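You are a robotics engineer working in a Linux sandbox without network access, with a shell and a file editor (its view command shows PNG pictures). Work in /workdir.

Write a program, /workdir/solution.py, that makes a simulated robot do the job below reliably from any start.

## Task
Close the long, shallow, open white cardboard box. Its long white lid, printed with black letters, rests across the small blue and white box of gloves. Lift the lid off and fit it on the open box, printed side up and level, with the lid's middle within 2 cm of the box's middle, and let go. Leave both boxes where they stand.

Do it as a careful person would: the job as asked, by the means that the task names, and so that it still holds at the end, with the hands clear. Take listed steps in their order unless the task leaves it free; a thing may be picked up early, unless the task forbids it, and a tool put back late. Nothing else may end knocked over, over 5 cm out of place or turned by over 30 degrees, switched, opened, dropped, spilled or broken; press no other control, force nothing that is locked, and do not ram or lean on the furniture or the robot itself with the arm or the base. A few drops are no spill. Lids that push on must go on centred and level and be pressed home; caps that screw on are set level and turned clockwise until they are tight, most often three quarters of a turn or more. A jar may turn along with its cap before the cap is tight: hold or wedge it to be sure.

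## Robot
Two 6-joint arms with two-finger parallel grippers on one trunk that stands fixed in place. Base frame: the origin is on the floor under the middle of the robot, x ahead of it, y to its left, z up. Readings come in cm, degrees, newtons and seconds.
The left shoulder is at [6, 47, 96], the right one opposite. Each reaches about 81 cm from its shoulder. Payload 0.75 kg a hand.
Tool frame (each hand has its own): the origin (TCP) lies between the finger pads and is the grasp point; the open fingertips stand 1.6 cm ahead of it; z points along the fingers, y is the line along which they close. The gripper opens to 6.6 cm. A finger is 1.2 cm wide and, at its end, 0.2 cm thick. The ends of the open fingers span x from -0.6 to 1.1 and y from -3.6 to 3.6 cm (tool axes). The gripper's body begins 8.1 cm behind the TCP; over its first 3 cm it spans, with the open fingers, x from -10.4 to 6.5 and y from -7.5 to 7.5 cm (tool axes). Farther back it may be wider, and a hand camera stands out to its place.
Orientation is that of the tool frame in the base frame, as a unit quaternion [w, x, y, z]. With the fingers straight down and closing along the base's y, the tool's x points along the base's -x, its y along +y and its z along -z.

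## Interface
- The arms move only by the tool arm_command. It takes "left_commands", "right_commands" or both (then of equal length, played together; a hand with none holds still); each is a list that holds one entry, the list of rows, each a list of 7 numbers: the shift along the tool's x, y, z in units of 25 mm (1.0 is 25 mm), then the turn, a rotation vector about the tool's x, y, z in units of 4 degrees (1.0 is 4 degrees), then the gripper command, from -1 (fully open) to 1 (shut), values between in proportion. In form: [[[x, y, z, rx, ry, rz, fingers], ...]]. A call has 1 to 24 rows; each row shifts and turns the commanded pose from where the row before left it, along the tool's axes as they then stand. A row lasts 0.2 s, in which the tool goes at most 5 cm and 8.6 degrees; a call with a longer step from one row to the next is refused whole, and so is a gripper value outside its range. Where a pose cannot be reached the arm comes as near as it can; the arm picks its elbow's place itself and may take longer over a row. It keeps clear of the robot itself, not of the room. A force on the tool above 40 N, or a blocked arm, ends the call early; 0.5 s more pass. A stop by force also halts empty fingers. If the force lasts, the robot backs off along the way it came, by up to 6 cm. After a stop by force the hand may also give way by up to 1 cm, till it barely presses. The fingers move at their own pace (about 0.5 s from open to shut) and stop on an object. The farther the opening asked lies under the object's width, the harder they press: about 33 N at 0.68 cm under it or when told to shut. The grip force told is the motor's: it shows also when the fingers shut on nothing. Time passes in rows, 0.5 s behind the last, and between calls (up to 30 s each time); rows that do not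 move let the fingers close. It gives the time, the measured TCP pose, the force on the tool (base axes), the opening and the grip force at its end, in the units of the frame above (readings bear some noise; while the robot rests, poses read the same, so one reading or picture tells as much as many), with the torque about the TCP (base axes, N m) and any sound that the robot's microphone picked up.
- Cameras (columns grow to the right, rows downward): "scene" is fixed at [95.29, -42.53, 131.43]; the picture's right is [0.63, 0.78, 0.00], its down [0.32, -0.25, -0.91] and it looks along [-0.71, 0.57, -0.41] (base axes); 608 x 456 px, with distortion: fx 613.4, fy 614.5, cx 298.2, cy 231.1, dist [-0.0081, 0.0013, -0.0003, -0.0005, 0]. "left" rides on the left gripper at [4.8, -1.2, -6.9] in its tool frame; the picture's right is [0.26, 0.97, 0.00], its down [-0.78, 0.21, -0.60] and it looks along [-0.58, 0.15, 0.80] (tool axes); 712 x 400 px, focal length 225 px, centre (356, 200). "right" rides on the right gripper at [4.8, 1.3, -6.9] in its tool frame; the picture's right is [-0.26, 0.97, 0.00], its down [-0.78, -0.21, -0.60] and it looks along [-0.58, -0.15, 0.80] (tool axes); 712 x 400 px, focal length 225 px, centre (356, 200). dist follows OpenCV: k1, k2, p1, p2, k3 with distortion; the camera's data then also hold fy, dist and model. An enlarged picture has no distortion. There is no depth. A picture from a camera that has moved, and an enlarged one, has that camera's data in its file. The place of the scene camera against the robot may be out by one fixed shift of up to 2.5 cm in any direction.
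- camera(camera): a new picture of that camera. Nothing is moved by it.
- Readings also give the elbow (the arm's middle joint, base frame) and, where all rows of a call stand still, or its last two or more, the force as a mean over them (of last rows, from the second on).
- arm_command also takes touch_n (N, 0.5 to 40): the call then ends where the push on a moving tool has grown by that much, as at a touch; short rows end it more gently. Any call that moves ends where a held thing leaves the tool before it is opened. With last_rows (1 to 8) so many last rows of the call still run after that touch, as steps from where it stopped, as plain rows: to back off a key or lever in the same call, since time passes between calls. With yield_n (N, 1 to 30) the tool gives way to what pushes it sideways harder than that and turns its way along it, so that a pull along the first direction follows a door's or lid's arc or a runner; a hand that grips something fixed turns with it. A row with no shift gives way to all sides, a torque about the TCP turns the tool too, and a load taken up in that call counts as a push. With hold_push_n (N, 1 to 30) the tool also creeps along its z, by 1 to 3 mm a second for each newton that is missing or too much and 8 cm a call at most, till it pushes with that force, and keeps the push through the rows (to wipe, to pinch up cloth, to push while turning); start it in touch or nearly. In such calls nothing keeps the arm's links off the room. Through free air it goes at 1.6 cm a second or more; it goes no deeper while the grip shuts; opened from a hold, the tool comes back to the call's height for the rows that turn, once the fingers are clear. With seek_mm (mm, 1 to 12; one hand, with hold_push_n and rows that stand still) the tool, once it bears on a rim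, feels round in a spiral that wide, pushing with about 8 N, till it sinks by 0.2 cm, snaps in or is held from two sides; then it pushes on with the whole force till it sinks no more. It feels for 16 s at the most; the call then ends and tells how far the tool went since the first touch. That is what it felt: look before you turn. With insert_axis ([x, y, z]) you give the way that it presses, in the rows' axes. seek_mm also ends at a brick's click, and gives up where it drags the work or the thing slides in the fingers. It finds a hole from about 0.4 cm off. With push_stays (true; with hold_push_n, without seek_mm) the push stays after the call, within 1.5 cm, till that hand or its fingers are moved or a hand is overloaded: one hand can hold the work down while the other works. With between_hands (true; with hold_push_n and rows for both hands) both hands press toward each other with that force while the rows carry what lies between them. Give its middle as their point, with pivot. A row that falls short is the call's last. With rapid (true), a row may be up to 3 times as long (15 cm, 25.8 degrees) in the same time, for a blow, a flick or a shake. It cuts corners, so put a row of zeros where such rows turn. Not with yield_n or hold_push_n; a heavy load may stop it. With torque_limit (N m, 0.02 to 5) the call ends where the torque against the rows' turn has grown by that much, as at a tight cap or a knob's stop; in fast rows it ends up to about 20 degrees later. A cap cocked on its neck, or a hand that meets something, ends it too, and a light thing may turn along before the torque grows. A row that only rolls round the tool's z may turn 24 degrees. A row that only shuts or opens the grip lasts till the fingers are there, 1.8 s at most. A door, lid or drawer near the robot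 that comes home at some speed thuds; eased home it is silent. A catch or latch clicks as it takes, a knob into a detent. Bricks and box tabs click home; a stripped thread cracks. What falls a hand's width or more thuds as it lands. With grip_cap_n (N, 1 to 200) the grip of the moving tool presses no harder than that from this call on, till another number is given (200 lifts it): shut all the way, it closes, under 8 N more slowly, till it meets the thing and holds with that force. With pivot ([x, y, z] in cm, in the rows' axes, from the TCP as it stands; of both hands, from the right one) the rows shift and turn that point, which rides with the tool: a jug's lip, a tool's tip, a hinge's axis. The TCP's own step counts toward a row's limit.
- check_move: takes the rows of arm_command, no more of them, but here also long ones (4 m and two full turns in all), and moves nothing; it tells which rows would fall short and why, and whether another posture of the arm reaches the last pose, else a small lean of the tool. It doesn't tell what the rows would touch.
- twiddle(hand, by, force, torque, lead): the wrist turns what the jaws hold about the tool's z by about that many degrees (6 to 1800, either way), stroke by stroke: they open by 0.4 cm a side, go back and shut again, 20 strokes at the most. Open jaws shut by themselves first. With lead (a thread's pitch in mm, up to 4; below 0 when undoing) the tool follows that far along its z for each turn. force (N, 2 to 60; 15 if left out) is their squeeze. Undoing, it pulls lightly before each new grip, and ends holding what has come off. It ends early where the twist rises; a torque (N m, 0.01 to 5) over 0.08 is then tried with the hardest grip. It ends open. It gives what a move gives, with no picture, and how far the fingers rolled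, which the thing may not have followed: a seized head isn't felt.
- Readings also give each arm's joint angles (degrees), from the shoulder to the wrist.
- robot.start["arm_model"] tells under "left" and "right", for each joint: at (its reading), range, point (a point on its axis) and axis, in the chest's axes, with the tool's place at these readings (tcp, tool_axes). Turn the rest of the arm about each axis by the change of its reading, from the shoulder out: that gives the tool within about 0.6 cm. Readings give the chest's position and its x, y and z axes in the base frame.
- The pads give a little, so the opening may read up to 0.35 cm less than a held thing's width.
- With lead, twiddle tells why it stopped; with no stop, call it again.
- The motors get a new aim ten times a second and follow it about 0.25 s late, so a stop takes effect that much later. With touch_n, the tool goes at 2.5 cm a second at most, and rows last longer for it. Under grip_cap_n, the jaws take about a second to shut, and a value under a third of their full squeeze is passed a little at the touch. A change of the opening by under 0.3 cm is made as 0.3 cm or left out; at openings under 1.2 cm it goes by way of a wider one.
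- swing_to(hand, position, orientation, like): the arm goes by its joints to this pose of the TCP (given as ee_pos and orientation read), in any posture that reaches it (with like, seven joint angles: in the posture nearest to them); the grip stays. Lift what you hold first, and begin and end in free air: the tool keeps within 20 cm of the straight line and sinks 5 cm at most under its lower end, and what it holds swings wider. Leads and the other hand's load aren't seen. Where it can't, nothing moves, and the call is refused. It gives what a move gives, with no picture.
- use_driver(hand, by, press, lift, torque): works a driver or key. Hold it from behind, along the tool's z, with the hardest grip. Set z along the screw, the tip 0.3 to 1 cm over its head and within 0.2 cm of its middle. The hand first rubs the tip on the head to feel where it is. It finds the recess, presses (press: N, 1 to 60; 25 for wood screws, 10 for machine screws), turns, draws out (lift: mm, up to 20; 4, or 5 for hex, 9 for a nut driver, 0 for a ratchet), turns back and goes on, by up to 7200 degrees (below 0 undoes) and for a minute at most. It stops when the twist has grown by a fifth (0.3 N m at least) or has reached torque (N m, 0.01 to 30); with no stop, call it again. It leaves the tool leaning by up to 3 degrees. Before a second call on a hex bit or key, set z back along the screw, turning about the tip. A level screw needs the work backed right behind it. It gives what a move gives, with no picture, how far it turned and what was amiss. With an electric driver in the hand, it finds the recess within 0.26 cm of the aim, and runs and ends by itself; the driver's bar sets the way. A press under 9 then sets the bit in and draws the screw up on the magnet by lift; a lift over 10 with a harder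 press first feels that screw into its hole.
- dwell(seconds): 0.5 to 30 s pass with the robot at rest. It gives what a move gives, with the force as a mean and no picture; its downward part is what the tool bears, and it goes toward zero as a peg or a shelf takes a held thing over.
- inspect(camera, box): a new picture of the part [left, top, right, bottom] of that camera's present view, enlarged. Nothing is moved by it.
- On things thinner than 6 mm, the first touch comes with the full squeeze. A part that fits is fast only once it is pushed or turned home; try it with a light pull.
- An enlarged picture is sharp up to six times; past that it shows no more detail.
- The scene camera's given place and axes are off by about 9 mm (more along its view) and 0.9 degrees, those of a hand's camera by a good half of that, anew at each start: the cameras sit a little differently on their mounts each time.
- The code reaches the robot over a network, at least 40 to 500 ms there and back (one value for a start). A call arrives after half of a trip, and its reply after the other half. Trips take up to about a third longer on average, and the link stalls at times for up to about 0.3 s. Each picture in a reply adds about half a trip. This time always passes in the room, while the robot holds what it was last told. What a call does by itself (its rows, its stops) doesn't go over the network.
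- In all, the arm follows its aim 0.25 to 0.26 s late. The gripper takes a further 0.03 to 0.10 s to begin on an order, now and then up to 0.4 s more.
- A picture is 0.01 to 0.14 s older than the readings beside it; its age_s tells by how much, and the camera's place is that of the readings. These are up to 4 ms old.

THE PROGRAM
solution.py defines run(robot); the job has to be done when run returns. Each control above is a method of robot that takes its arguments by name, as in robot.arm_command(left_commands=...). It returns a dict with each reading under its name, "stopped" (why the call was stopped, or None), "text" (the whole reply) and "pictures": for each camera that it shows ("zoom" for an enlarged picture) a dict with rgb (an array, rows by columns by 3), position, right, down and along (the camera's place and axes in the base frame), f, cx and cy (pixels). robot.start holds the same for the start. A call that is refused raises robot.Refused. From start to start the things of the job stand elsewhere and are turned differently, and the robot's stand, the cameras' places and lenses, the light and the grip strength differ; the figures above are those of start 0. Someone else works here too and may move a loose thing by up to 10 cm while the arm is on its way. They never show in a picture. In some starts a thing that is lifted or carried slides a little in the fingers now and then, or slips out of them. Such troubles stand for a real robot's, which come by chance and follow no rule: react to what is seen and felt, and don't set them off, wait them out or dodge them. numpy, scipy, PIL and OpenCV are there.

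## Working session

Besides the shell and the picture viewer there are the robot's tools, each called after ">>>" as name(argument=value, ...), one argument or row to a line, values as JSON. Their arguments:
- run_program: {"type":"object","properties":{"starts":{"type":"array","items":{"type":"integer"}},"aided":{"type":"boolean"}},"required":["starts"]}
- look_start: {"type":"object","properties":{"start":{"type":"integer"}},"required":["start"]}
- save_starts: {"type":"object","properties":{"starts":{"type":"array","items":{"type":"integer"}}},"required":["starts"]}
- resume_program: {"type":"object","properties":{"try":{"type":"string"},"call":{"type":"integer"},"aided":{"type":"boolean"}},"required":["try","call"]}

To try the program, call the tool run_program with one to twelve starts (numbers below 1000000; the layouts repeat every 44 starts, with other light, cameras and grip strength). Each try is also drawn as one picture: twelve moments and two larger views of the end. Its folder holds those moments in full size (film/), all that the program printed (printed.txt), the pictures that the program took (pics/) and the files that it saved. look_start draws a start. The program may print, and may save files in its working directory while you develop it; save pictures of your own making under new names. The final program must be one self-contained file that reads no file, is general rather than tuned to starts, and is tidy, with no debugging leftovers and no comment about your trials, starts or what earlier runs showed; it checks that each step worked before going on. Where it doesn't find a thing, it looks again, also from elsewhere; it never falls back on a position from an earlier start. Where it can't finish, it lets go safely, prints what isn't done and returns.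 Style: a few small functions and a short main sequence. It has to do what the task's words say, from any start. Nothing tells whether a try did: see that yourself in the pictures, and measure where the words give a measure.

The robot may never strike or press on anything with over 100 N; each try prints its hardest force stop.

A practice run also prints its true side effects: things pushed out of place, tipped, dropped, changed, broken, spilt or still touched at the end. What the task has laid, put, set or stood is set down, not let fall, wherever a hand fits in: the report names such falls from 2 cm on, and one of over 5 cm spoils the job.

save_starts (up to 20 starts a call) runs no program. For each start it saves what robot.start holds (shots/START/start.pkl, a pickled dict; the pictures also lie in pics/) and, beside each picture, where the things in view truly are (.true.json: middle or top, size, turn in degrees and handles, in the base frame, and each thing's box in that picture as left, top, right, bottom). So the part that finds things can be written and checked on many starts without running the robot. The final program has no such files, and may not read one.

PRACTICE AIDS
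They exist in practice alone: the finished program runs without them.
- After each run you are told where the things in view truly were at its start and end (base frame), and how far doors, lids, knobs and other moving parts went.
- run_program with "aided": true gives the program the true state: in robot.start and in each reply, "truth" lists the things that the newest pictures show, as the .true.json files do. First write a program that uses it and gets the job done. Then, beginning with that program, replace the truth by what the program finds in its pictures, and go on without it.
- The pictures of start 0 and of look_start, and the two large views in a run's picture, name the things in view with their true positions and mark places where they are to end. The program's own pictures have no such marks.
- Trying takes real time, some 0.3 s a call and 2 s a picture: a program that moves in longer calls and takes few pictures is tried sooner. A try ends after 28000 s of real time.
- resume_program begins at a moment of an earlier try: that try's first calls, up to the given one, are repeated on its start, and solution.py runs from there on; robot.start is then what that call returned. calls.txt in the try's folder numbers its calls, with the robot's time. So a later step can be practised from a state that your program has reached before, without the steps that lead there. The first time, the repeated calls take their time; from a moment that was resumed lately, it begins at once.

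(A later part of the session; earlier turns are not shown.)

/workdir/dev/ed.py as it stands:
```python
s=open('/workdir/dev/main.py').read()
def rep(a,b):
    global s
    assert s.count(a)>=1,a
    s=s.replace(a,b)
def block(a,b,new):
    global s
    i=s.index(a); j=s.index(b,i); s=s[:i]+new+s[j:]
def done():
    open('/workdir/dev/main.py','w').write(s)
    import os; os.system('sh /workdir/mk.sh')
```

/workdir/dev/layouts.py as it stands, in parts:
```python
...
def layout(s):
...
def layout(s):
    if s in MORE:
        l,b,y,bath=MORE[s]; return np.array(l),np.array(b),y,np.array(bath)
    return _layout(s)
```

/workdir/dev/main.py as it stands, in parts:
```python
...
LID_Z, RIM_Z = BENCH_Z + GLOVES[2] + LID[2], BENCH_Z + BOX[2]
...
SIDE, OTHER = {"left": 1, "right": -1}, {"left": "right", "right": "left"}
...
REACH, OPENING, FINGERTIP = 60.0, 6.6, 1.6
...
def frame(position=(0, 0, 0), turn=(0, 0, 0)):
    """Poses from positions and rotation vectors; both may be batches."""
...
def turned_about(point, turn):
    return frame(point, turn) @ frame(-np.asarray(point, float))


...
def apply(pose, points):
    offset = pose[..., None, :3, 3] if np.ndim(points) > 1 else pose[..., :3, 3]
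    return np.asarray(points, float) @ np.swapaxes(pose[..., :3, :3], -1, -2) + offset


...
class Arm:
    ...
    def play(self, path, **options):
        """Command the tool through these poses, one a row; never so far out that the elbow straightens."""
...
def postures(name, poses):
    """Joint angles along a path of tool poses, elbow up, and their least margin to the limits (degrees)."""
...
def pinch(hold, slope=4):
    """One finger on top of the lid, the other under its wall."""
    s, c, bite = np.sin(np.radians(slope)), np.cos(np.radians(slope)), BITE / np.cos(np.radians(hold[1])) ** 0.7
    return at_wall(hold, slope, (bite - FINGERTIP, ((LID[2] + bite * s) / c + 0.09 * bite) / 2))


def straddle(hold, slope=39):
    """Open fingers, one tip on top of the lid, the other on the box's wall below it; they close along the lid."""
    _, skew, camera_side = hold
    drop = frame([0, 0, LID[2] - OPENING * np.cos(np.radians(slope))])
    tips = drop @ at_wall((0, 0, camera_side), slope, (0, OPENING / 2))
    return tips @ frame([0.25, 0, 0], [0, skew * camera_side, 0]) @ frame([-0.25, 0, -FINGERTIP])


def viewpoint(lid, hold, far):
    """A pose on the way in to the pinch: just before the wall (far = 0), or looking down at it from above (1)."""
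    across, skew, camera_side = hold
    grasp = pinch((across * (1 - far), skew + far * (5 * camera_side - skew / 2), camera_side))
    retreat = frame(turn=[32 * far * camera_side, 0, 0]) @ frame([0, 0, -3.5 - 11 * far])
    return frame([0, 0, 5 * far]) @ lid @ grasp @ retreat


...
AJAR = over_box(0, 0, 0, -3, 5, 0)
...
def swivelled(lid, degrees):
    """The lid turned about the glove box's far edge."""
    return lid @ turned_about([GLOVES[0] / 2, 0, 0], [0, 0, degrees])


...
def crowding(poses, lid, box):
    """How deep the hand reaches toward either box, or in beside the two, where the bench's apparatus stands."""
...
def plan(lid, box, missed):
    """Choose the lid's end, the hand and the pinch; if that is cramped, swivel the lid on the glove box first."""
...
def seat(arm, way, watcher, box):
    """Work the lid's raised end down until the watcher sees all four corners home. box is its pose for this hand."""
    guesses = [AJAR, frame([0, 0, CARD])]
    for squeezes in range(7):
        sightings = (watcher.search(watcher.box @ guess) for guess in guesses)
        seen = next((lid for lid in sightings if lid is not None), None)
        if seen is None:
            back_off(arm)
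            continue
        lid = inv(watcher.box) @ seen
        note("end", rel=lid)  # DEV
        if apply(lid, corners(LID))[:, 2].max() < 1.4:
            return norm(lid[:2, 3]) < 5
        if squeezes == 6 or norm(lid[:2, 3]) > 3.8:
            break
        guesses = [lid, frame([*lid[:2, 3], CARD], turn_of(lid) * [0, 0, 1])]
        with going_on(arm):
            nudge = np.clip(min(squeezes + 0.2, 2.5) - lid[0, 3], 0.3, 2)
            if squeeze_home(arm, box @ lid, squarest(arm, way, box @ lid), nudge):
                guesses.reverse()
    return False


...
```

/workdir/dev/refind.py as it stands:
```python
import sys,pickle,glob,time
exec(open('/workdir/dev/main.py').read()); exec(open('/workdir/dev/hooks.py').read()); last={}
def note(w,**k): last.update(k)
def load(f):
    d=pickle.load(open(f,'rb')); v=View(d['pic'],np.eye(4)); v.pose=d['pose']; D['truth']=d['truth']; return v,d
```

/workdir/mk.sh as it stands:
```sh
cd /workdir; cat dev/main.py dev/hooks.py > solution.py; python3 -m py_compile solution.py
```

```bash
cd /workdir && python3 - <<'P'
import pickle,numpy as np
np.set_printoptions(precision=1,suppress=True,linewidth=200)
for run,a,b in (('079_start898',132,190),('079_start986',115,160)):
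  r=pickle.load(open('runs/%s/rec.pkl'%run,'rb'))
  print(run)
  for i,c in enumerate(r):
    if a<c['t']<b and c['name']=='right': print(i,c['t'],c['pose'][:3,3],'lead',(c['rows']-c['pose'])[:3,3],'s%.0f'%np.degrees(np.arcsin(-c['pose'][2,2])),c['f'],np.round(c['q'])[[0,1,3,4,5,6]])
P
ls runs/079_start898/film runs/079_start898/pics | tr '\n' ' ' | cut -c1-600
```

```text
079_start898
53 133.8 [45.2 -1.3 98.4] lead [0.3 0.2 0.9] s45 [-10.6, -14.4, -2.9] [ 55.  25.  81. -28.  35. -50.]
54 135.1 [45.2 -1.1 98.6] lead [0.2 0.2 0.9] s45 [-10.3, -15.1, -1.7] [ 55.  25.  80. -28.  35. -51.]
55 136.7 [44.7 -3.2 98. ] lead [ 0.1 -0.1  2.9] s46 [11.2, 14.9, -1.6] [ 54.  22.  86. -28.  33. -51.]
56 138.1 [45.  -3.1 98.7] lead [0.1 0.2 3.3] s45 [3.6, 4.8, -6.5] [ 53.  22.  86. -28.  33. -51.]
57 142.1 [ 39.3  -8.6 105.2] lead [-0.3 -0.2  1.9] s30 [10.8, 11.1, -1.7] [  42.    1.  110.   60.   23. -162.]
58 143.1 [ 39.1  -8.7 105.1] lead [0.  0.3 0.7] s32 [-10.0, -8.5, -3.6] [  42.    1.  109.   56.   24. -158.]
59 146.7 [41.4 -1.8 96.7] lead [0.1 0.2 0.7] s41 [-8.5, -11.8, -1.2] [  52.   19.   96.    4.   16. -113.]
60 148.1 [41.3 -2.  96.2] lead [-0.   0.   2.5] s42 [12.8, 13.8, -1.7] [  52.   19.   97.    3.   16. -113.]
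61 151.3 [42.2 -0.  95.3] lead [0.2 0.4 0.8] s41 [-8.4, -11.0, 3.1] [  52.   23.   93.    2.   15. -111.]
62 152.7 [42.2 -0.1 95. ] lead [0.  0.  0.3] s41 [-0.9, -2.6, 3.2] [  52.   23.   93.    2.   15. -111.]
63 154.0 [42.2  0.1 95.1] lead [0.2 0.3 0.8] s41 [-10.3, -13.1, 0.0] [  52.   23.   92.    3.   16. -112.]
64 155.6 [42.3  0.1 94.7] lead [-0.   0.  -0.2] s41 [-0.2, 0.7, 9.2] [  52.   24.   93.    3.   14. -112.]
65 162.2 [42.4  0.1 94.7] lead [-0.2 -0.  -0.2] s40 [-2.9, -2.8, 6.8] [  52.   24.   93.    2.   13. -111.]
66 167.8 [42.1 -0.1 94.4] lead [ 0.  -0.6  0. ] s34 [8.8, 8.6, 1.9] [  51.   23.   99.   44.    4. -150.]
67 171.0 [42.  -0.2 94.5] lead [ 0.1 -0.9 -0.1] s33 [5.4, 7.9, 2.3] [  51.   22.  100.   71.    4. -175.]
68 173.3 [42.  -0.2 94.6] lead [ 0.  -0.9 -0.2] s33 [-1.2, -0.2, 0.3] [  51.   22.  100.   73.    4. -175.]
69 174.9 [41.6 -1.1 94.3] lead [ 0.  -0.6  2.3] s34 [9.6, 10.9, -8.0] [  51.   21.  102.   67.    4. -172.]
70 176.4 [42.1  0.3 97.2] lead [-0.4 -0.3  3.2] s31 [0.7, 2.5, -3.6] [  51.   21.   98.   70.    4. -172.]
71 178.4 [ 40.6  -1.3 100. ] lead [-0.4 -0.9  1.9] s29 [9.7, 11.5, -6.6] [  51.   14.  103.   66.    4. -168.]
72 180.0 [40.5 -2.  98.3] lead [-0.1 -0.5 -0.3] s31 [1.8, -1.5, 1.3] [  51.   15.  104.   64.    5. -165.]
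73 184.3 [40.5 -2.  98. ] lead [-0.  -0.4 -0. ] s32 [1.1, -2.7, 2.6] [  51.   15.  104.   62.    5. -163.]
74 186.3 [ 38.2  -5.3 100.4] lead [-0.2 -0.9  1.4] s32 [9.0, 11.9, -6.0] [  50.    6.  112.   50.    6. -153.]
75 188.7 [ 38.8  -5.  117.8] lead [-1.1 -1.8  2.1] s29 [1.6, 1.9, -8.0] [  50.    0.   87.   10.   33. -111.]
079_start986
49 116.9 [41.3 -2.9 96.9] lead [0.1 0.4 0.7] s41 [-10.0, -11.6, -1.2] [  50.   17.   98.    8.   16. -118.]
50 118.1 [41.4 -2.9 96.6] lead [-0.1  0.1  0.2] s42 [2.4, -0.3, 6.9] [  51.   17.   98.    6.   16. -116.]
51 121.0 [42.4 -1.  95.3] lead [0.2 0.5 0.8] s41 [-8.2, -11.8, 2.1] [  51.   22.   95.    5.   14. -114.]
52 122.3 [42.4 -0.9 95.1] lead [0.1 0.3 0.7] s41 [-9.1, -13.0, -0.9] [  51.   22.   95.    4.   14. -113.]
53 123.5 [42.4 -0.8 95. ] lead [0.  0.3 0.7] s41 [-8.6, -13.6, -0.7] [  51.   22.   94.    4.   15. -113.]
54 125.0 [42.3 -0.8 94.7] lead [-0.2  0.  -0.3] s41 [1.3, 0.3, 8.2] [  52.   22.   95.    4.   14. -113.]
55 131.6 [42.4 -0.7 94.8] lead [-0.2  0.  -0.4] s41 [-0.1, 0.0, 8.7] [  52.   22.   95.    5.   14. -113.]
56 137.0 [41.9 -1.3 93.5] lead [ 0.2 -0.1  0.8] s36 [4.5, 1.8, 0.7] [  50.   22.  101.   56.    5. -163.]
57 140.1 [42.  -1.4 93.5] lead [-0.1 -0.4  0.7] s35 [2.9, 5.4, -1.9] [  50.   22.  101.   69.    5. -175.]
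58 142.4 [42.1 -1.3 93.8] lead [-0.1 -0.5  0.5] s35 [1.6, 3.1, 0.6] [  50.   22.  101.   70.    5. -174.]
59 143.8 [41.5 -2.  94.1] lead [-0.1 -0.5  2. ] s35 [10.2, 11.6, -9.3] [  50.   20.  103.   68.    5. -174.]
60 145.1 [42.5 -1.1 96.4] lead [ 0.  -0.4  2.8] s32 [0.0, 4.3, -6.6] [  50.   20.  100.   69.    6. -174.]
61 147.0 [41.3 -2.9 99. ] lead [-0.3 -0.8  1.9] s31 [9.2, 12.0, -6.7] [  49.   14.  104.   63.    6. -168.]
62 148.3 [41.1 -3.2 98.6] lead [-0.3 -0.8  1.5] s32 [7.8, 11.0, -5.8] [  49.   14.  105.   64.    6. -169.]
63 150.3 [41.  -3.2 98.5] lead [-0.3 -0.7  1.6] s32 [8.2, 9.0, -6.4] [  49.   14.  105.   64.    6. -169.]
64 152.2 [ 38.8  -6.7 101.2] lead [-0.5 -0.9  1.3] s32 [9.5, 11.0, -4.6] [  48.    5.  112.   54.    8. -160.]
65 154.2 [ 38.9  -6.6 118.1] lead [-0.8 -1.5  1.7] s29 [2.2, 1.0, -8.1] [  48.   -2.   90.   12.   32. -115.]
runs/079_start898/film: 00_0s.png 01_18s.png 02_29s.png 03_48s.png 04_61s.png 05_77s.png 06_88s.png 07_109s.png 08_123s.png 09_147s.png 10_168s.png 11_189s.png  runs/079_start898/pics: 000_left.json 000_left.png 000_right.json 000_right.png 000_scene.json 000_scene.png 010_zoom.json 010_zoom.png 011_zoom.json 011_zoom.png 013_zoom.json 013_zoom.png 014_zoom.json 014_zoom.png 017_zoom.json 017_zoom.png 018_zoom.json 018_zoom.png 020_zoom.json 020_zoom.png 021_zoom.json 021_zoom.png 023_zoom.json 023_zoom.png 024_zoom.json 024_zoom.png 027_zoom.json 027_zoom.png 028_zoom.json 028_zoom.png 032_zo
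```

```bash
cd /workdir && ls dev | tr '\n' ' '; cat dev/sq2.py; ls shots | wc -l; grep -h "^squarest" runs/07[39]*/log.txt | sort | uniq -c | sort -k5 | cut -c1-70
```

```text
base.py closer.py draw.py e1.py e2.py e3.py ed.py fake.py fake2.py fing.py gaps.py gl.py hooks.py lag.py layouts.py main.py main_046.py main_050.py main_056.py main_060.py main_061.py main_073.py main_073_copy.py main_pre_tidy.py offs.py pdiff.py probe.py probe2.py reach.py rec.py refind.py sheet.py shim.py sq.py sq2.py sqtest.py sw.py tcal.py topt.py topview.py touch.py tplan.py tplan2.py tplan3.py treg.py tsearch.py tsee.py tstand.py tswing.py tv.py tv2.py tvant.py variant.py vis.py wid.py import glob,re,sys
import numpy as np
def LB(l):
    m=re.search(r'L\[([-\d.]+) ([-\d.]+) ([-\d.]+)\] y(-?\d+).*B\[([-\d.]+) ([-\d.]+)\] y(-?[\d.]+)',l)
    if not m: return None
    v=list(map(float,m.groups())); a=np.radians(v[3]); e=np.array([np.cos(a),np.sin(a)])
    if abs(v[3])>90: e=-e
    return (np.array(v[:2])-v[4:6])@e, v[2], np.array(v[4:6])@e
rows=[]
for f in sorted(glob.glob('runs/0[4-9]*_start*/log.txt')):
    if f[5:8]<sys.argv[1]: continue
    cur=None; last=None
    for l in open(f):
        if l.startswith('plan'): hand=l[5]
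        if l.startswith('squarest'): cur=dict(f=f[5:-8].replace('_start','_'),hand=hand,skew=re.search(r'\((.*)\)',l)[1].split(', ')[1],d0=last,offs=[])
        if cur is not None and 'before' not in cur:
            m=re.search(r'(find lid|near) m([\d.]+).*off \[\s*([-\d.]+)\s+([-\d.]+)\s+([-\d.]+)\s*\]',l)
            if m: cur['offs'].append((m[1][0],*map(float,m.groups()[1:])))
            if l.startswith('before'): cur['before']=LB(l)
        if l.startswith('end'):
            last=LB(l)
            if cur is not None and cur.get('before') and cur['d0']: cur['ok']=last[1]<92.2; rows.append(cur)
            cur=None
out=[]
for r in rows:
    o=[x for x in r['offs'][1:] if x[1]>0.5][-2:]
    if not o: continue
    o=np.mean([x[2:] for x in o],0); out.append((r['before'][0]-r['d0'][0],r['f'],r['hand'],r['skew'],r['d0'][0],o,r['before'][2]-r['d0'][2],r['ok']))
out.sort(key=lambda x:-x[0])
for x in out[:int(sys.argv[2])]: print(f"push {x[0]:.1f} {x[1]} {x[2]} sk{x[3]} d0 {x[4]:.1f} off {np.round(x[5],1)} boxmove {x[6]:.1f} {x[7]}")
O=np.array([x[5] for x in out]); print(len(out),np.percentile(O,[2,10,50,90,98],axis=0).round(1)); print(np.percentile([x[4] for x in out],[10,50,90,98]))
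32
      1 squarest hold=(0, -22.5, -1) margin=13.492814936515117
      1 squarest hold=(0, 0, -1) margin=13.630555673030386
      1 squarest hold=(0, -22.5, -1) margin=13.637285465839085
      1 squarest hold=(0, 0, -1) margin=14.478443425740764
      1 squarest hold=(0, 0, -1) margin=38.216164829162125
      1 squarest hold=(0, 60, 1) margin=11.813690448383468
      1 squarest hold=(0, 60, 1) margin=12.404606939130375
      1 squarest hold=(0, 0, 1) margin=17.68564717999042
      1 squarest hold=(0, 0, 1) margin=20.732918242952344
      1 squarest hold=(0, 0, 1) margin=20.8346252589762
      1 squarest hold=(0, 0, 1) margin=20.855638706887884
      1 squarest hold=(0, 0, 1) margin=21.083238007933613
      1 squarest hold=(0, 0, 1) margin=21.31026971704706
      1 squarest hold=(0, 0, 1) margin=23.352749909003094
      1 squarest hold=(0, 0, 1) margin=24.64491113949293
      1 squarest hold=(0, 0, 1) margin=27.534318625985144
      1 squarest hold=(0, 0, 1) margin=48.3038840665231
      1 squarest hold=(0, 45, 1) margin=7.216523881077478
      1 squarest hold=(0, 45, 1) margin=7.834900696084418
```

```bash
cd /workdir && cat dev/tplan3.py; cat dev/layouts.py | head -30; sed -n '/^def squarest/,/^def carry_over/p' dev/main.py | grep -v DEV | head -14
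```

```text
exec(open('/workdir/dev/refind.py').read())
import multiprocessing as mp
def job(s):
    r=np.random.default_rng(s)
    while 1:
        l=np.array([r.uniform(36,63),r.uniform(-20,5)]); b=l+[r.uniform(-13,12),r.uniform(19,38)]; y=r.uniform(-32,32)
        lid=frame([*l,LID_Z]); box=frame([*b,RIM_Z],[0,0,y])
        c=apply(box,corners(BOX)); edge=np.vstack([np.linspace(c[i],c[i-1],30) for i in range(4)])
        if 36<b[0]<66 and 5<b[1]<33 and depth_in(edge,lid@frame([0,0,-3.3]),GLOVES,2).max()<0: break
    o=f'{s} {l.round()} {b.round()} {y:.0f}:'; worst=-9
    for k in range(3):
        try: w=plan(lid,box,[])
        except Trouble: return 9,o+' NO PLAN'
        g=pinch(w.hold); path=[viewpoint(w.lid,w.hold,f) for f in (.3,.2,.1,0)]+[w.lid@g]
        if w.swivel: path+=[swivelled(w.lid,w.swivel)@g@frame([0,0,-d]) for d in (0,2.5,5)]
        d=depth_in(apply(np.array(path),HAND).reshape(-1,3),box,BOX,3).max(); worst=max(worst,d)
        o+=f' {w.hand} {w.hold} sw{w.swivel} c{w.cost:.1f} d{d:.1f}|'
        if not w.swivel: break
        lid=swivelled(w.lid,w.swivel)
    else: return 9,o+' LOOP'
    return worst,o
R=mp.Pool(2).map(job,range(100)); R.sort(reverse=True)
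for w,o in R[:14]: print(o)
import json,numpy as np
def layout(s):
    T={}
    for c in ['scene','left','right']:
        for t in json.load(open(f'/workdir/shots/{s}/pics/000_{c}.true.json'))['things']: T[t['name']]=t
    lid=T['chart paper box lid']; box=T['chart paper box']
    bath=None
    if 'steel bath lid' in T: bath=np.array(T['steel bath lid']['centre'][:2])
    elif 'centrifuge lid' in T: bath=np.array(T['centrifuge lid']['centre'][:2])+(-16.4,104)
    elif 'centrifuge speed knob' in T: bath=np.array(T['centrifuge speed knob']['centre'][:2])+(-1.5,107)
    return np.array(lid['centre'][:2]),np.array(box['centre'][:2]),(box['yaw']+90)%180-90,bath
MORE={32:((42.6,-18),(44.6,5.6),14,(51.5,51)),33:((54,-26.4),(49,12.9),-9,(56.5,51)),34:((49,-4.9),(48.8,24),17,(51.5,56)),35:((40.9,-13),(35.4,19.3),-43,(46.5,56)),
36:((60.9,-8),(63.8,15.7),4,(51.5,61)),37:((54,-22.9),(47.1,15.8),19,(56.5,56)),38:((49,-9),(41.4,20.9),-8,(51.5,56)),39:((54,-10.9),(48.1,15.4),0,(56.5,51)),
40:((55.8,-3),(50.2,26.3),-4,(51.5,66)),41:((54,2.4),(61.1,25.9),1,(56.5,56)),42:((49,-21),(49,9),15,(51.5,51)),43:((44,-4.7),(41.9,18.1),10,(46.5,56))}
_layout=layout
def layout(s):
    if s in MORE:
        l,b,y,bath=MORE[s]; return np.array(l),np.array(b),y,np.array(bath)
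    return _layout(s)
def squarest(arm, way, lid):
    """The hold for the squeeze: as nearly along the lid as the arm has room for."""
    _, skew, camera_side = way.hold
    for share in (0, 0.25, 0.5, 0.75, 1):
        hold = (0, share * skew, camera_side)
        path = [viewpoint(lid, hold, 0.7), lid @ straddle(hold), lid @ straddle(hold) @ frame([0, 0, -4])]
        joints, margin = postures(arm.name, [arm.pose] + path)
        if margin > 8 and np.abs(joints[0] - arm.joints).max() < 45 and not crowding(path, way.lid, way.box):
            break
    return hold


def squeeze_home(arm, lid, hold, nudge):
    """Back the box's wall with one finger while the other draws the lid against it, so that its raised end drops.
```

```bash
cd /workdir && head -8 dev/refind.py; cat > dev/tsq.py <<'P'
exec(open('/workdir/dev/main.py').read())
exec(open('/workdir/dev/layouts.py').read())
import multiprocessing as mp,sys
def job(s):
    l,b,y,_=layout(s)
    lid=frame([*l,LID_Z]); box=frame([*b,RIM_Z],[0,0,y])
    for k in range(3):
        w=plan(lid,box,[])
        if not w.swivel: break
        lid=swivelled(w.lid,w.swivel)
    aj=w.box@frame([0,0,0],[0,0,-2*w.low])@AJAR
    now=frame([0,0,1])@aj@pinch(w.hold,42)@frame([0,0,-4])
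    o=f'{s} {w.hand[0]} {w.hold} c{w.cost:.0f}:'
    chosen=None
    for skew in sorted({sh*w.hold[1] for sh in (0,.25,.5,.75,1)},key=abs):
        hold=(0,skew,w.hold[2]); st=aj@straddle(hold); tips=apply(st,[0,0,FINGERTIP])
        rock=frame(-aj[:3,0])@turned_about(tips,-(12-abs(skew)/15)*aj[:3,1])@st
        path=[viewpoint(aj,hold,0.7),st,st@frame([0,0,-4])]
        j,m=postures(w.hand,[now]+path); cr=crowding(path,w.lid,w.box)
        j2,m2=postures(w.hand,[now]+path[:2]+[rock,rock@frame([0,0,-4])])
        ok=m>8 and not cr
        o+=f' [{skew:.0f} m{m:.0f} r{m2:.0f} cr{cr:.1f}]'
        if ok and chosen is None: chosen=m2; o+='*'
        if ok and m2>10: break
    return o if chosen is None or chosen<12 else None
for o in mp.Pool(2).map(job,range(44)):
    if o: print(o)
P
python3 dev/tsq.py
```

```text
import sys,pickle,glob,time
exec(open('/workdir/dev/main.py').read()); exec(open('/workdir/dev/hooks.py').read()); last={}
def note(w,**k): last.update(k)
def load(f):
    d=pickle.load(open(f,'rb')); v=View(d['pic'],np.eye(4)); v.pose=d['pose']; D['truth']=d['truth']; return v,d
1 l (0, -30, -1) c3: [0 m12 r12 cr0.0]*
4 l (0, 30, 1) c6: [0 m7 r7 cr0.0] [8 m10 r10 cr0.0]* [15 m12 r12 cr0.0]
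18 r (0, -45, -1) c14: [0 m-2 r-13 cr4.5] [-11 m2 r-19 cr4.2] [-22 m12 r-54 cr0.3] [-34 m11 r11 cr0.0]*
19 l (-3, 15, 1) c6: [0 m26 r26 cr3.6] [4 m31 r31 cr3.0] [8 m36 r36 cr2.4] [11 m41 r41 cr1.8] [15 m46 r46 cr1.1]
25 l (0, 45, 1) c17: [0 m-23 r-23 cr0.0] [11 m-13 r-13 cr0.0] [22 m-5 r-5 cr0.0] [34 m3 r3 cr0.0] [45 m10 r10 cr0.0]*
28 l (-3, 15, 1) c10: [0 m14 r11 cr10.4] [4 m17 r16 cr8.5] [8 m22 r21 cr6.6] [11 m27 r26 cr4.6] [15 m32 r31 cr2.5]
35 l (0, 60, 1) c29: [0 m-48 r-48 cr0.0] [15 m-22 r-22 cr0.0] [30 m-8 r-8 cr0.0] [45 m2 r2 cr0.0] [60 m10 r10 cr0.2]
41 l (0, 0, 1) c4: [0 m37 r37 cr0.6]
43 l (0, -30, -1) c3: [0 m9 r9 cr0.0]* [-8 m13 r13 cr0.0]
```

```bash
cd /workdir && python3 - <<'P'
import pickle,numpy as np
np.set_printoptions(precision=1,suppress=True,linewidth=200)
for run,a,b in (('078_start898',388,447),):
  r=pickle.load(open('runs/%s/rec.pkl'%run,'rb'))
  print(run)
  for i,c in enumerate(r):
    if a<c['t']<b and c['name']=='right': print(i,c['t'],c['pose'][:3,3],'lead',(c['rows']-c['pose'])[:3,3],'s%.0f'%np.degrees(np.arcsin(-c['pose'][2,2])),c['f'],np.round(c['q'])[[0,1,3,4,5,6]])
P
ls runs/078_start898/film; grep -n "" runs/078_start898/calls.txt | awk '$2>398 && $2<432' | tr '\n' ';'
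```

```text
078_start898
143 388.1 [42.2 -3.2 98.4] lead [-0.1 -0.3  2.1] s45 [8.9, 13.6, -1.4] [ 54.  18.  92. -20.  27. -64.]
144 389.7 [41.6 -5.2 98.1] lead [ 0.2 -0.2  2.2] s45 [10.9, 13.7, -0.3] [ 53.  14.  98. -20.  25. -64.]
145 391.1 [42.  -5.1 98.7] lead [ 0.2 -0.   2.6] s45 [-0.2, 1.2, -7.8] [ 52.  14.  97. -18.  25. -67.]
146 394.2 [ 38.1  -9.8 105.2] lead [-0.2 -0.5  1.7] s30 [9.5, 11.1, -2.1] [  45.   -3.  115.   49.   14. -148.]
147 395.4 [ 37.8 -10.1 104.7] lead [0.1 0.1 1.1] s33 [-7.7, -4.8, -4.4] [  45.   -3.  114.   43.   16. -141.]
148 398.9 [42.2 -4.  96.6] lead [-0.   0.3  0.6] s36 [-5.2, -12.6, 2.5] [ 54.  16. 103. -55.  14. -54.]
149 400.3 [42.  -4.  96.4] lead [-0.2  0.1  0.3] s36 [1.9, 1.2, 3.5] [ 54.  17. 103. -58.  14. -51.]
150 403.3 [42.8 -2.2 95.2] lead [0.1 0.4 0.8] s37 [-7.2, -12.1, 3.3] [ 55.  21.  99. -57.  14. -53.]
151 404.6 [43.1 -2.3 95.3] lead [0.2 0.2 0.7] s36 [-3.4, -3.3, 3.8] [ 54.  21.  99. -59.  14. -50.]
152 406.3 [42.9 -1.9 95.3] lead [0.1 0.4 0.7] s36 [-6.5, -12.5, 1.6] [ 55.  21.  98. -57.  14. -52.]
153 407.8 [42.8 -1.9 95. ] lead [-0.  -0.1 -0.5] s36 [0.3, 1.4, 7.6] [ 55.  21.  99. -61.  14. -48.]
154 414.0 [42.9 -1.9 95. ] lead [-0.1 -0.1 -0.6] s36 [-1.4, -3.1, 7.4] [ 55.  21.  99. -61.  13. -49.]
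155 419.5 [42.7 -2.2 95. ] lead [-0.  -0.5 -0.6] s31 [7.4, 11.7, 5.0] [  54.   21.  103. -106.   10.   -1.]
156 422.7 [42.5 -2.4 95. ] lead [ 0.1 -0.6 -0.6] s28 [10.1, 10.9, 5.9] [  54.   20.  106. -132.   11.   26.]
157 425.1 [42.6 -2.5 95. ] lead [-0.  -0.5 -0.6] s28 [1.7, -0.3, -0.6] [  53.   20.  106. -132.   11.   27.]
158 426.7 [41.8 -3.3 95. ] lead [-0.2  0.   2.3] s29 [9.4, 11.9, -7.2] [  54.   18.  108. -130.   10.   25.]
159 428.1 [41.8 -2.9 96.1] lead [0.3 0.2 2.9] s28 [0.1, 2.5, -6.2] [  54.   18.  107. -128.   10.   23.]
160 430.0 [39.9 -4.7 98.2] lead [-0.  -0.1  2. ] s28 [9.6, 11.1, -5.6] [  55.   12.  112. -123.   11.   18.]
161 431.4 [39.9 -4.8 98. ] lead [ 0.2 -0.1 -0. ] s28 [-0.6, -0.1, 4.0] [  55.   12.  112. -122.   11.   17.]
162 433.9 [ 38.9  -7.  100.7] lead [-1.7 -3.6  5.6] s29 [8.9, 12.4, -5.4] [  51.    5.  115. -115.    2.   13.]
163 435.2 [ 38.9  -7.  100.7] lead [0. 0. 0.] s29 [7.5, 11.2, -4.6] [  51.    5.  115. -115.    2.   13.]
164 437.2 [ 35.9 -10.5 104.3] lead [-0.1  0.1  0.2] s26 [9.4, 10.0, -1.2] [ 51.  -7. 123. -93.   1.  -9.]
165 439.2 [ 35.5 -11.  116.8] lead [0.2 0.4 0.5] s27 [0.6, 1.7, -8.6] [ 51. -14. 105.  -3.  26. -99.]
166 442.5 [ 37.1 -10.3 106. ] lead [ 0.4  0.2 -1.6] s30 [0.3, -0.4, 5.0] [  46.   -6.  116.   44.   14. -142.]
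167 443.6 [ 37.1 -10.4 105.2] lead [0.1 0.3 0.6] s32 [-9.3, -8.8, -3.1] [  46.   -5.  116.   41.   15. -138.]
00_0s.png
01_25s.png
02_54s.png
03_78s.png
04_100s.png
05_136s.png
06_182s.png
07_224s.png
08_280s.png
09_351s.png
10_463s.png
11_562s.png
264:264 398.9 s arm_command;265:265 400.3 s arm_command;266:266 400.5 s inspect;267:267 403.3 s arm_command;268:268 404.6 s arm_command;269:269 406.3 s arm_command;270:270 407.8 s arm_command;271:271 414.0 s arm_command;272:272 419.5 s arm_command;273:273 422.7 s arm_command;274:274 425.1 s arm_command;275:275 426.7 s arm_command;276:276 428.1 s arm_command;277:277 430.0 s arm_command;278:278 431.4 s arm_command;279:279 431.6 s inspect;
```

```bash
cd /workdir && cat > dev/tsq2.py <<'P'
exec(open('/workdir/dev/main.py').read())
exec(open('/workdir/dev/layouts.py').read())
import multiprocessing as mp,sys
def job(s):
    l,b,y,_=layout(s)
    lid=frame([*l,LID_Z]); box=frame([*b,RIM_Z],[0,0,y])
    for k in range(3):
        w=plan(lid,box,[])
        if not w.swivel: break
        lid=swivelled(w.lid,w.swivel)
    aj=w.box@frame([0,0,0],[0,0,-2*w.low])@AJAR
    o=f'{s} {w.hand[0]} {w.hold} c{w.cost:.0f}:'
    for hand in SIDE:
     for side in (1,-1):
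      o+=f'\n   {hand[0]} side {side}:'
      for skew in range(-60,61,15):
        hold=(0,skew,side); st=aj@straddle(hold); tips=apply(st,[0,0,FINGERTIP])
        rock=frame(-aj[:3,0])@turned_about(tips,-(12-abs(skew)/15)*aj[:3,1])@st
        path=[viewpoint(aj,hold,0.7),st,rock,rock@frame([0,0,-4])]
        j,m=postures(hand,path); cr=crowding(path,w.lid,w.box)
        if m>5: o+=f' [{skew:.0f} m{m:.0f} cr{cr:.1f} p{j[1,5]:.0f}]'
    return o
for o in mp.Pool(2).map(job,[18,25,35,28,19]):
    if o: print(o)
P
python3 dev/tsq2.py
```

```text
18 r (0, -45, -1) c14:
   l side 1:
   l side -1:
   r side 1: [-60 m11 cr0.0 p-47] [-15 m17 cr4.0 p21] [0 m38 cr9.4 p41] [15 m32 cr10.5 p62] [30 m13 cr11.1 p83]
   r side -1: [-60 m22 cr0.0 p48] [-45 m9 cr0.0 p29] [-30 m8 cr0.0 p12] [-15 m16 cr3.1 p-20] [0 m37 cr8.4 p-40] [15 m33 cr10.3 p-61] [30 m15 cr11.4 p-82]
25 l (0, 45, 1) c17:
   l side 1: [45 m10 cr0.0 p91] [60 m11 cr0.2 p99]
   l side -1: [60 m11 cr0.0 p100]
   r side 1:
   r side -1:
35 l (0, 60, 1) c29:
   l side 1: [-60 m10 cr13.8 p86] [60 m10 cr0.2 p89]
   l side -1: [-60 m20 cr17.7 p86] [-45 m8 cr11.8 p75]
   r side 1:
   r side -1:
28 l (-3, 15, 1) c10:
   l side 1: [-60 m27 cr52.8 p-74] [-45 m38 cr48.2 p-57] [-30 m22 cr32.9 p-38] [0 m11 cr10.4 p14] [15 m31 cr3.5 p32] [30 m50 cr0.3 p51] [45 m43 cr0.0 p69] [60 m33 cr0.2 p86]
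   l side -1: [-60 m40 cr53.0 p74] [-45 m49 cr49.4 p57] [-30 m34 cr38.1 p38] [-15 m18 cr30.0 p19] [0 m11 cr19.8 p-13] [15 m26 cr10.6 p-31] [30 m42 cr4.2 p-51] [45 m32 cr0.3 p-69] [60 m16 cr0.0 p-86]
   r side 1:
   r side -1:
19 l (-3, 15, 1) c6:
   l side 1: [-60 m32 cr41.4 p-62] [-45 m15 cr32.2 p-43] [-15 m7 cr9.8 p7] [0 m26 cr3.6 p26] [15 m46 cr1.5 p46] [30 m49 cr0.0 p65] [45 m39 cr0.0 p83] [60 m23 cr0.2 p99]
   l side -1: [-60 m40 cr41.8 p62] [-45 m28 cr33.3 p43] [-30 m12 cr28.5 p22] [0 m25 cr12.4 p-25] [15 m45 cr4.1 p-46] [30 m35 cr0.6 p-65] [45 m18 cr0.0 p-82]
   r side 1: [60 m16 cr0.2 p-16]
   r side -1: [60 m7 cr0.0 p16]
```

```bash
cd /workdir && cat dev/sqtest.py; cat dev/hooks.py | sed -n 1,54p | cut -c1-200; python3 dev/sq.py 073 all | tail -30
```

```text
def run(robot):
    class R: pass
    r0 = robot.start
    name = 'left' if r0['left_ee_pos'][2] < r0['right_ee_pos'][2] else 'right'
    rep = robot.camera(camera=name)
    proxy = R(); proxy.start = {**r0, 'pictures': rep['pictures']}; proxy.arm_command = robot.arm_command
    arm = Arm(proxy, name); arm.grip = -1.0
    T = {}
    def truth():
        for rep in (robot.camera(camera='scene'), robot.camera(camera=name)):
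            T.update({t['name']: t for t in rep.get('truth', [])})
            if 'chart paper box' in T: break
        return T['chart paper box lid'], T['chart paper box']
    L, B0 = truth()
    lid = same_way(frame(L['centre'], [0, 0, L['yaw']]), frame()) @ frame(turn=[0, 5, 0])
    skew = 60 if abs(arm.pose[2, 2]) < 0.42 else 0
    def st(tag):
        T.update({t['name']: t for t in arm.reply.get('truth', [])})
        L, B = T['chart paper box lid'], T['chart paper box']
        print(f"{tag} z{arm.pose[2,3]:.1f} s{np.degrees(np.arcsin(-arm.pose[2,2])):.0f} w{arm.width:.1f} f{arm.reply[name+'_finger_force']:.0f} d{(np.array(L['centre'])-B['centre'])[:2]@lid[:2,0]:.1f} b{(np.array(B['centre'])-B0['centre'])[:2]@lid[:2,0]:.1f} Lz{L['centre'][2]}", end=' | ')
    def rock(back, degrees, down=0, n=36):
        tips = apply(arm.pose, [0, 0, FINGERTIP])
        arm.play([frame(-share * (back * lid[:3, 0] + [0, 0, down])) @ turned_about(tips, -share * degrees * lid[:3, 1]) @ arm.aim for share in np.linspace(0, 1, n)])
    try:
        variant(arm, lid, skew, st, rock)
    except Trouble as t:
        print(str(t)[:60], end=' | ')
    arm.open_to(OPENING)
    for lift, back in ((0.4, 1), (0.3, 3)):
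        arm.move(frame([0, 0, lift]) @ arm.pose @ frame([0, 0, -back]), step=1, tries=2)
    L, B = truth(); print('END', L['centre'][2], 'OK' if L['centre'][2] < 92.2 else 'BAD')

import pickle
np.set_printoptions(precision=2, suppress=True, linewidth=200)
D = dict(n=0, truth={}, log=None, calls=0)
def say(*a):
    print(*a, file=D['log'], flush=True)
def tpose(name):
    t = D['truth'].get(name)
    if not t: return None
    return frame(np.array(t['centre']) + [0, 0, t['size'][2] / 2], [0, 0, t['yaw']])
def tstr():
    return ' '.join((f"L{t['centre']} y{t['yaw']:.0f} t{t['tilt']} z{t['foot_top_z']}" if n[-3:] == 'lid' else f"B{t['centre'][:2]} y{t['yaw']:.1f}").replace(', ', ' ') for n, t in D['truth'].items() 
def pstr(T):
    y, p, r = Rot.from_matrix(T[:3, :3]).as_euler('ZYX', degrees=True)
    return f'{T[:3,3]} ypr {y:.1f} {p:.1f} {r:.1f}'
def save(view, items, tag):
    im = view.picture['rgb'][:, :, ::-1].copy()
    for edges, pose, col in items:
        if pose is None: continue
        if isinstance(edges, np.ndarray): edges = carton_edges(edges, apply(inv(pose), view.eye))
        for a, b, s in edges:
            ok = apply(inv(view.pose) @ pose, np.linspace(a, b, 40))[:, 2] > 1
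            if ok.sum() > 1:
                p = np.clip(view.project(pose, np.linspace(a, b, 40)[ok]), -5000, 5000)
                cv2.line(im, tuple((p[0] * 16).astype(int).tolist()), tuple((p[-1] * 16).astype(int).tolist()), col, 1, cv2.LINE_AA, 4)
    cv2.imwrite(f"d{D['n']:02d}_{tag}.jpg", im)
    pickle.dump(dict(pic=view.picture, pose=view.pose, items=items, truth=dict(D['truth'])), open(f"d{D['n']:02d}_{tag}.pkl", 'wb'))
def note(what, **k):
    if what == 'start':
        D['log'] = open('log.txt', 'w'); D['truth'] = {t['name']: t for t in k['robot'].start.get('truth', [])}; say(tstr())
    elif what == 'look':
        D['n'] += 1; D['truth'].update({t['name']: t for t in k['reply'].get('truth', [])})
    elif what == 'find':
        size, pose, view = k['size'], k['pose'], k['view']; name = 'lid' if size is LID else 'box'
        say(f"{D['n']} find {name} m{k['match']:.2f} sat{(view.grey>253).mean():.2f}", '' if pose is None else pstr(pose), '' if pose is None or D.get('exp') is None else f"off {apply(inv(D['exp'])@po
        save(view, [(size, pose, (0, 0, 255))], name)
    elif what == 'call':
        a = k['arm']; D.setdefault('rec', []).append(dict(name=a.name, rows=k['rows'], pose=a.pose, q=a.reply[a.name + '_joint angles'], t=a.reply['time_s'], stopped=a.reply['stopped'], f=a.reply[a.na
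        pickle.dump(D['rec'], open('rec.pkl', 'wb'))
    elif what == 'moved':
        D.setdefault('mv', []).append((k['shift'], *(k['arm'].pose - k['goal'])[:3, 3], norm(turn_of(inv(k['goal']) @ k['arm'].pose)), k['arm'].reply['time_s'])); np.save('mv.npy', D['mv'])
    elif what == 'expect':
        D['exp'] = k['pose']
    elif what == 'see':
        save(k['view'], [(LID, k['lid'], (0, 0, 255)), (BOX, k['box'], (0, 200, 0))], 'lid')
    elif what == 'fingers':
        say(f"{D['n']} fingers m{k['match']:.2f}", pstr(inv(k['arm'].pose) @ k['seen']))
        save(k['view'], [(finger_edges(k['arm'].width), k['seen'], (0, 0, 255))], 'fing')
    elif what == 'near':
        say(f"{D['n']} near m{k['match']:.2f} v{k['in_view']:.2f} off", pstr(k['off']))
        save(k['view'], [(LID, k['pose'], (0, 0, 255))], 'near')
    elif what == 'state':
        a = k['arm']; D['truth'].update({t['name']: t for t in a.reply.get('truth', [])})
        say(k['tag'], a.reply['time_s'], a.pose[:3, 3], f"s{np.degrees(np.arcsin(-a.pose[2,2])):.0f}", 'w', a.width, a.reply[a.name + '_finger_force'], tstr())
073_251 l 0,0,1      n0 OK  | z94.6 s47 w6.6 f0 d0.3 b0.0 | z94.6 s47 w6.5 f5 d0.3 b0.0 | z93.9 s36 w4.4 f0 d0.1 b0.7
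073_471 l 0,0,1      n0 OK  | z94.6 s47 w6.6 f1 d0.4 b0.0 | z94.6 s47 w6.5 f6 d0.3 b0.1 | z93.9 s37 w4.2 f0 d0.1 b1.0
073_509 l 0,45,1     n0 BAD | z94.6 s28 w6.6 f0 d0.6 b0.0 | z94.6 s27 w6.5 f8 d0.6 b0.0 | z94.5 s23 w6.1 f6 d0.2 b-0.6
073_509 l 0,45,1     n1 OK  | z94.6 s27 w6.6 f1 d0.3 b0.0 | z94.6 s27 w6.6 f8 d0.3 b0.1 | z94.0 s23 w4.2 f0 d0.1 b-0.1
073_513 l 0,0,1      n0 OK  | z94.2 s46 w6.6 f0 d0.4 b0.0 | z94.3 s46 w6.3 f5 d0.3 b0.0 | z93.6 s35 w4.4 f0 d0.1 b0.5
073_519 l 0,60,1     n0 OK  | z94.4 s21 w6.6 f1 d0.8 b0.0 | z94.3 s20 w6.5 f9 d0.7 b-0.6 | z93.7 s18 w4.9 f0 d0.1 b-0.6
073_521 r 0,0,1      n0 OK  | z95.4 s41 w6.6 f0 d0.4 b0.0 | z95.5 s41 w4.4 f5 d0.2 b0.7
073_526 r 0,0,-1     n0 OK  | z94.5 s45 w6.6 f0 d0.4 b0.0 | z94.8 s44 w4.5 f6 d0.1 b0.4
073_563 l 0,60,1     n0 OK  | z94.4 s21 w6.6 f0 d0.8 b0.0 | z94.3 s20 w6.5 f8 d0.8 b0.1 | z93.5 s18 w4.6 f0 d0.1 b-0.3
073_603 l 0,0,1      n0 OK  | z94.6 s47 w6.6 f0 d0.4 b0.0 | z94.5 s47 w6.5 f6 d0.3 b0.2 | z93.9 s36 w4.2 f0 d0.1 b0.8
073_647 l 0,0,1      n0 OK  | z94.6 s47 w6.6 f0 d0.5 b0.0 | z94.7 s47 w6.3 f6 d0.5 b0.0 | z93.8 s37 w4.2 f0 d0.1 b0.6
073_691 l 0,0,1      n0 OK  | z94.6 s47 w6.6 f0 d0.4 b0.0 | z94.5 s47 w6.5 f6 d0.3 b0.1 | z94.0 s36 w4.2 f0 d0.1 b0.8
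073_735 l 0,0,1      n0 OK  | z94.6 s47 w6.6 f0 d0.5 b0.0 | z94.6 s47 w6.5 f7 d0.4 b0.1 | z93.8 s36 w4.3 f0 d0.1 b0.6
078_898 r 0,-33.75,-1 n0 BAD | z95.0 s36 w6.6 f0 d1.2 b0.0 | z95.0 s36 w6.3 f6 d1.1 b0.1 | z95.0 s28 w6.3 f7 d0.9 b-0.3
078_898 r 0,-33.75,-1 n2 BAD | z95.0 s36 w6.6 f0 d0.8 b0.0 | z95.0 s36 w6.5 f5 d0.8 b-0.0 | z94.9 s28 w6.3 f7 d0.6 b-1.0
078_898 r 0,-45,-1   n4 BAD | z95.2 s30 w6.6 f1 d0.6 b0.0 | z95.2 s30 w6.5 f6 d0.5 b0.1 | z94.9 s25 w6.5 f6 d0.3 b-0.2
078_942 r 0,-22.5,-1 n0 OK  | z94.7 s40 w6.6 f0 d0.7 b0.0 | z94.8 s40 w6.1 f5 d0.5 b0.0 | z93.8 s35 w4.4 f0 d0.1 b0.1
078_986 r 0,-22.5,-1 n0 OK  | z94.7 s40 w6.6 f0 d1.0 b0.0 | z94.7 s40 w6.3 f7 d0.9 b0.0 | z94.2 s35 w4.2 f0 d0.1 b0.1
079_298 l 0,0,-1     n0 OK  | z94.9 s43 w6.6 f0 d0.5 b0.0 | z95.0 s43 w6.5 f5 d0.5 b0.1 | z94.1 s32 w4.2 f0 d0.0 b0.7
079_342 l 0,0,-1     n0 OK  | z94.9 s44 w6.6 f1 d0.4 b0.0 | z94.9 s43 w6.5 f4 d0.3 b0.1 | z94.3 s32 w4.2 f0 d0.1 b0.7
079_471 l 0,0,1      n0 OK  | z94.6 s47 w6.6 f0 d0.3 b0.0 | z94.6 s47 w6.5 f6 d0.3 b0.0 | z94.1 s36 w4.2 f0 d0.1 b1.0
079_647 l 0,0,1      n0 OK  | z94.6 s47 w6.6 f1 d0.5 b0.0 | z94.6 s47 w6.3 f6 d0.4 b0.5 | z93.9 s36 w4.2 f0 d0.1 b1.1
079_898 r 0,-22.5,-1 n0 OK  | z94.7 s41 w6.6 f0 d0.5 b0.0 | z94.7 s40 w6.4 f7 d0.4 b0.1 | z94.5 s33 w6.3 f6 d0.2 b-0.1
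079_986 r 0,-22.5,-1 n0 OK  | z94.7 s41 w6.6 f0 d0.7 b0.0 | z94.8 s41 w6.2 f7 d0.5 b0.1 | z93.5 s35 w4.4 f0 d0.1 b0.5
20 24
```

```bash
cd /workdir && python3 - <<'P'
exec(open('/workdir/dev/ed.py').read())
rep("""def squarest(arm, way, lid):""","""def rocking(lid, hold, tool, share=1.0):
    \"\"\"The squeeze's stroke, or a share of it: the tool draws back and tips flatter about its fingertips.\"\"\"
    turn = -share * (12 - abs(hold[1]) / 15) * lid[:3, 1]
    return frame(-share * lid[:3, 0]) @ turned_about(apply(tool, [0, 0, FINGERTIP]), turn)


def squarest(arm, way, lid):""")
rep("""        path = [viewpoint(lid, hold, 0.7), lid @ straddle(hold), lid @ straddle(hold) @ frame([0, 0, -4])]
        joints, margin = postures(arm.name, [arm.pose] + path)
        if margin > 8 and""","""        tool = lid @ straddle(hold)
        path = [viewpoint(lid, hold, 0.7), tool, tool @ frame([0, 0, -4])]
        joints, margin = postures(arm.name, [arm.pose, *path, rocking(lid, hold, tool) @ tool])
        if margin > 12 and""")
rep("""    tips = apply(arm.pose, [0, 0, FINGERTIP])
    arm.play([frame(-share * lid[:3, 0]) @ turned_about(tips, -share * (12 - abs(hold[1]) / 15) * lid[:3, 1]) @ arm.aim
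              for share in np.linspace(0, 1, 36)])
""","""    arm.play([rocking(lid, hold, arm.pose, share) @ arm.aim for share in np.linspace(0, 1, 36)])
""")
rep("for squeezes in range(7):","for squeezes in range(10):")
rep("if squeezes == 6 or","if squeezes == 9 or")
done()
P
sed -n '/^def rocking/,/^def carry_over/p' dev/main.py
```

```text
def rocking(lid, hold, tool, share=1.0):
    """The squeeze's stroke, or a share of it: the tool draws back and tips flatter about its fingertips."""
    turn = -share * (12 - abs(hold[1]) / 15) * lid[:3, 1]
    return frame(-share * lid[:3, 0]) @ turned_about(apply(tool, [0, 0, FINGERTIP]), turn)


def squarest(arm, way, lid):
    """The hold for the squeeze: as nearly along the lid as the arm has room for."""
    _, skew, camera_side = way.hold
    for share in (0, 0.25, 0.5, 0.75, 1):
        hold = (0, share * skew, camera_side)
        tool = lid @ straddle(hold)
        path = [viewpoint(lid, hold, 0.7), tool, tool @ frame([0, 0, -4])]
        joints, margin = postures(arm.name, [arm.pose, *path, rocking(lid, hold, tool) @ tool])
        if margin > 12 and np.abs(joints[0] - arm.joints).max() < 45 and not crowding(path, way.lid, way.box):
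            break
    note("squarest", hold=hold, margin=margin)  # DEV
    return hold


def squeeze_home(arm, lid, hold, nudge):
    """Back the box's wall with one finger while the other draws the lid against it, so that its raised end drops.
    The lower finger first pushes the box by nudge cm, away from the bench's edge. Tells whether the lid gave."""
    pose = straddle(hold)
    arm.move(viewpoint(lid, hold, 0.7), step=2)
    arm.swing(frame([0, 0, 1]) @ viewpoint(lid, hold, 0.7), arm.joints)
    lid = sight(arm, lid, (1.2, 2, 3))
    arm.move(lid @ frame([-2.5, 0, 2]) @ pose, tries=2)
    view = arm.look()
    closer = [seen for seen in (find_lid(view, lid, 0.8, 0.7), find_wall(view, lid)) if seen is not None] or [lid]
    lid = frame(apply(np.array(closer), NEAR_END).mean(0) - apply(lid, NEAR_END)) @ lid
    arm.move(lid @ frame([-0.3, 0, 0.6]) @ pose, step=0.7, tries=2)
    lid = frame(nudge * lid[:3, 0] * [1, 1, 0]) @ lid
    arm.move(lid @ frame([-0.3, 0, 0.6]) @ pose, step=0.3, tries=2)
    note("state", tag="before", arm=arm)  # DEV
    arm.move(lid @ frame([-0.3, 0, -0.25]) @ pose, step=0.5)
    note("state", tag="touch", arm=arm)  # DEV
    arm.open_to(4.3, force=8)
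    note("state", tag="closed", arm=arm)  # DEV
    arm.play([rocking(lid, hold, arm.pose, share) @ arm.aim for share in np.linspace(0, 1, 36)])
    note("state", tag="rock", arm=arm)  # DEV
    gave = arm.width < 4.5
    arm.open_to(OPENING)
    for lift, back in ((0.4, 1), (0.3, 3)):
        arm.move(frame([0, 0, lift]) @ arm.pose @ frame([0, 0, -back]), step=1, tries=2)
    note("state", tag="away", arm=arm)  # DEV
    return gave


def carry_over(carrier, way, lid):
```

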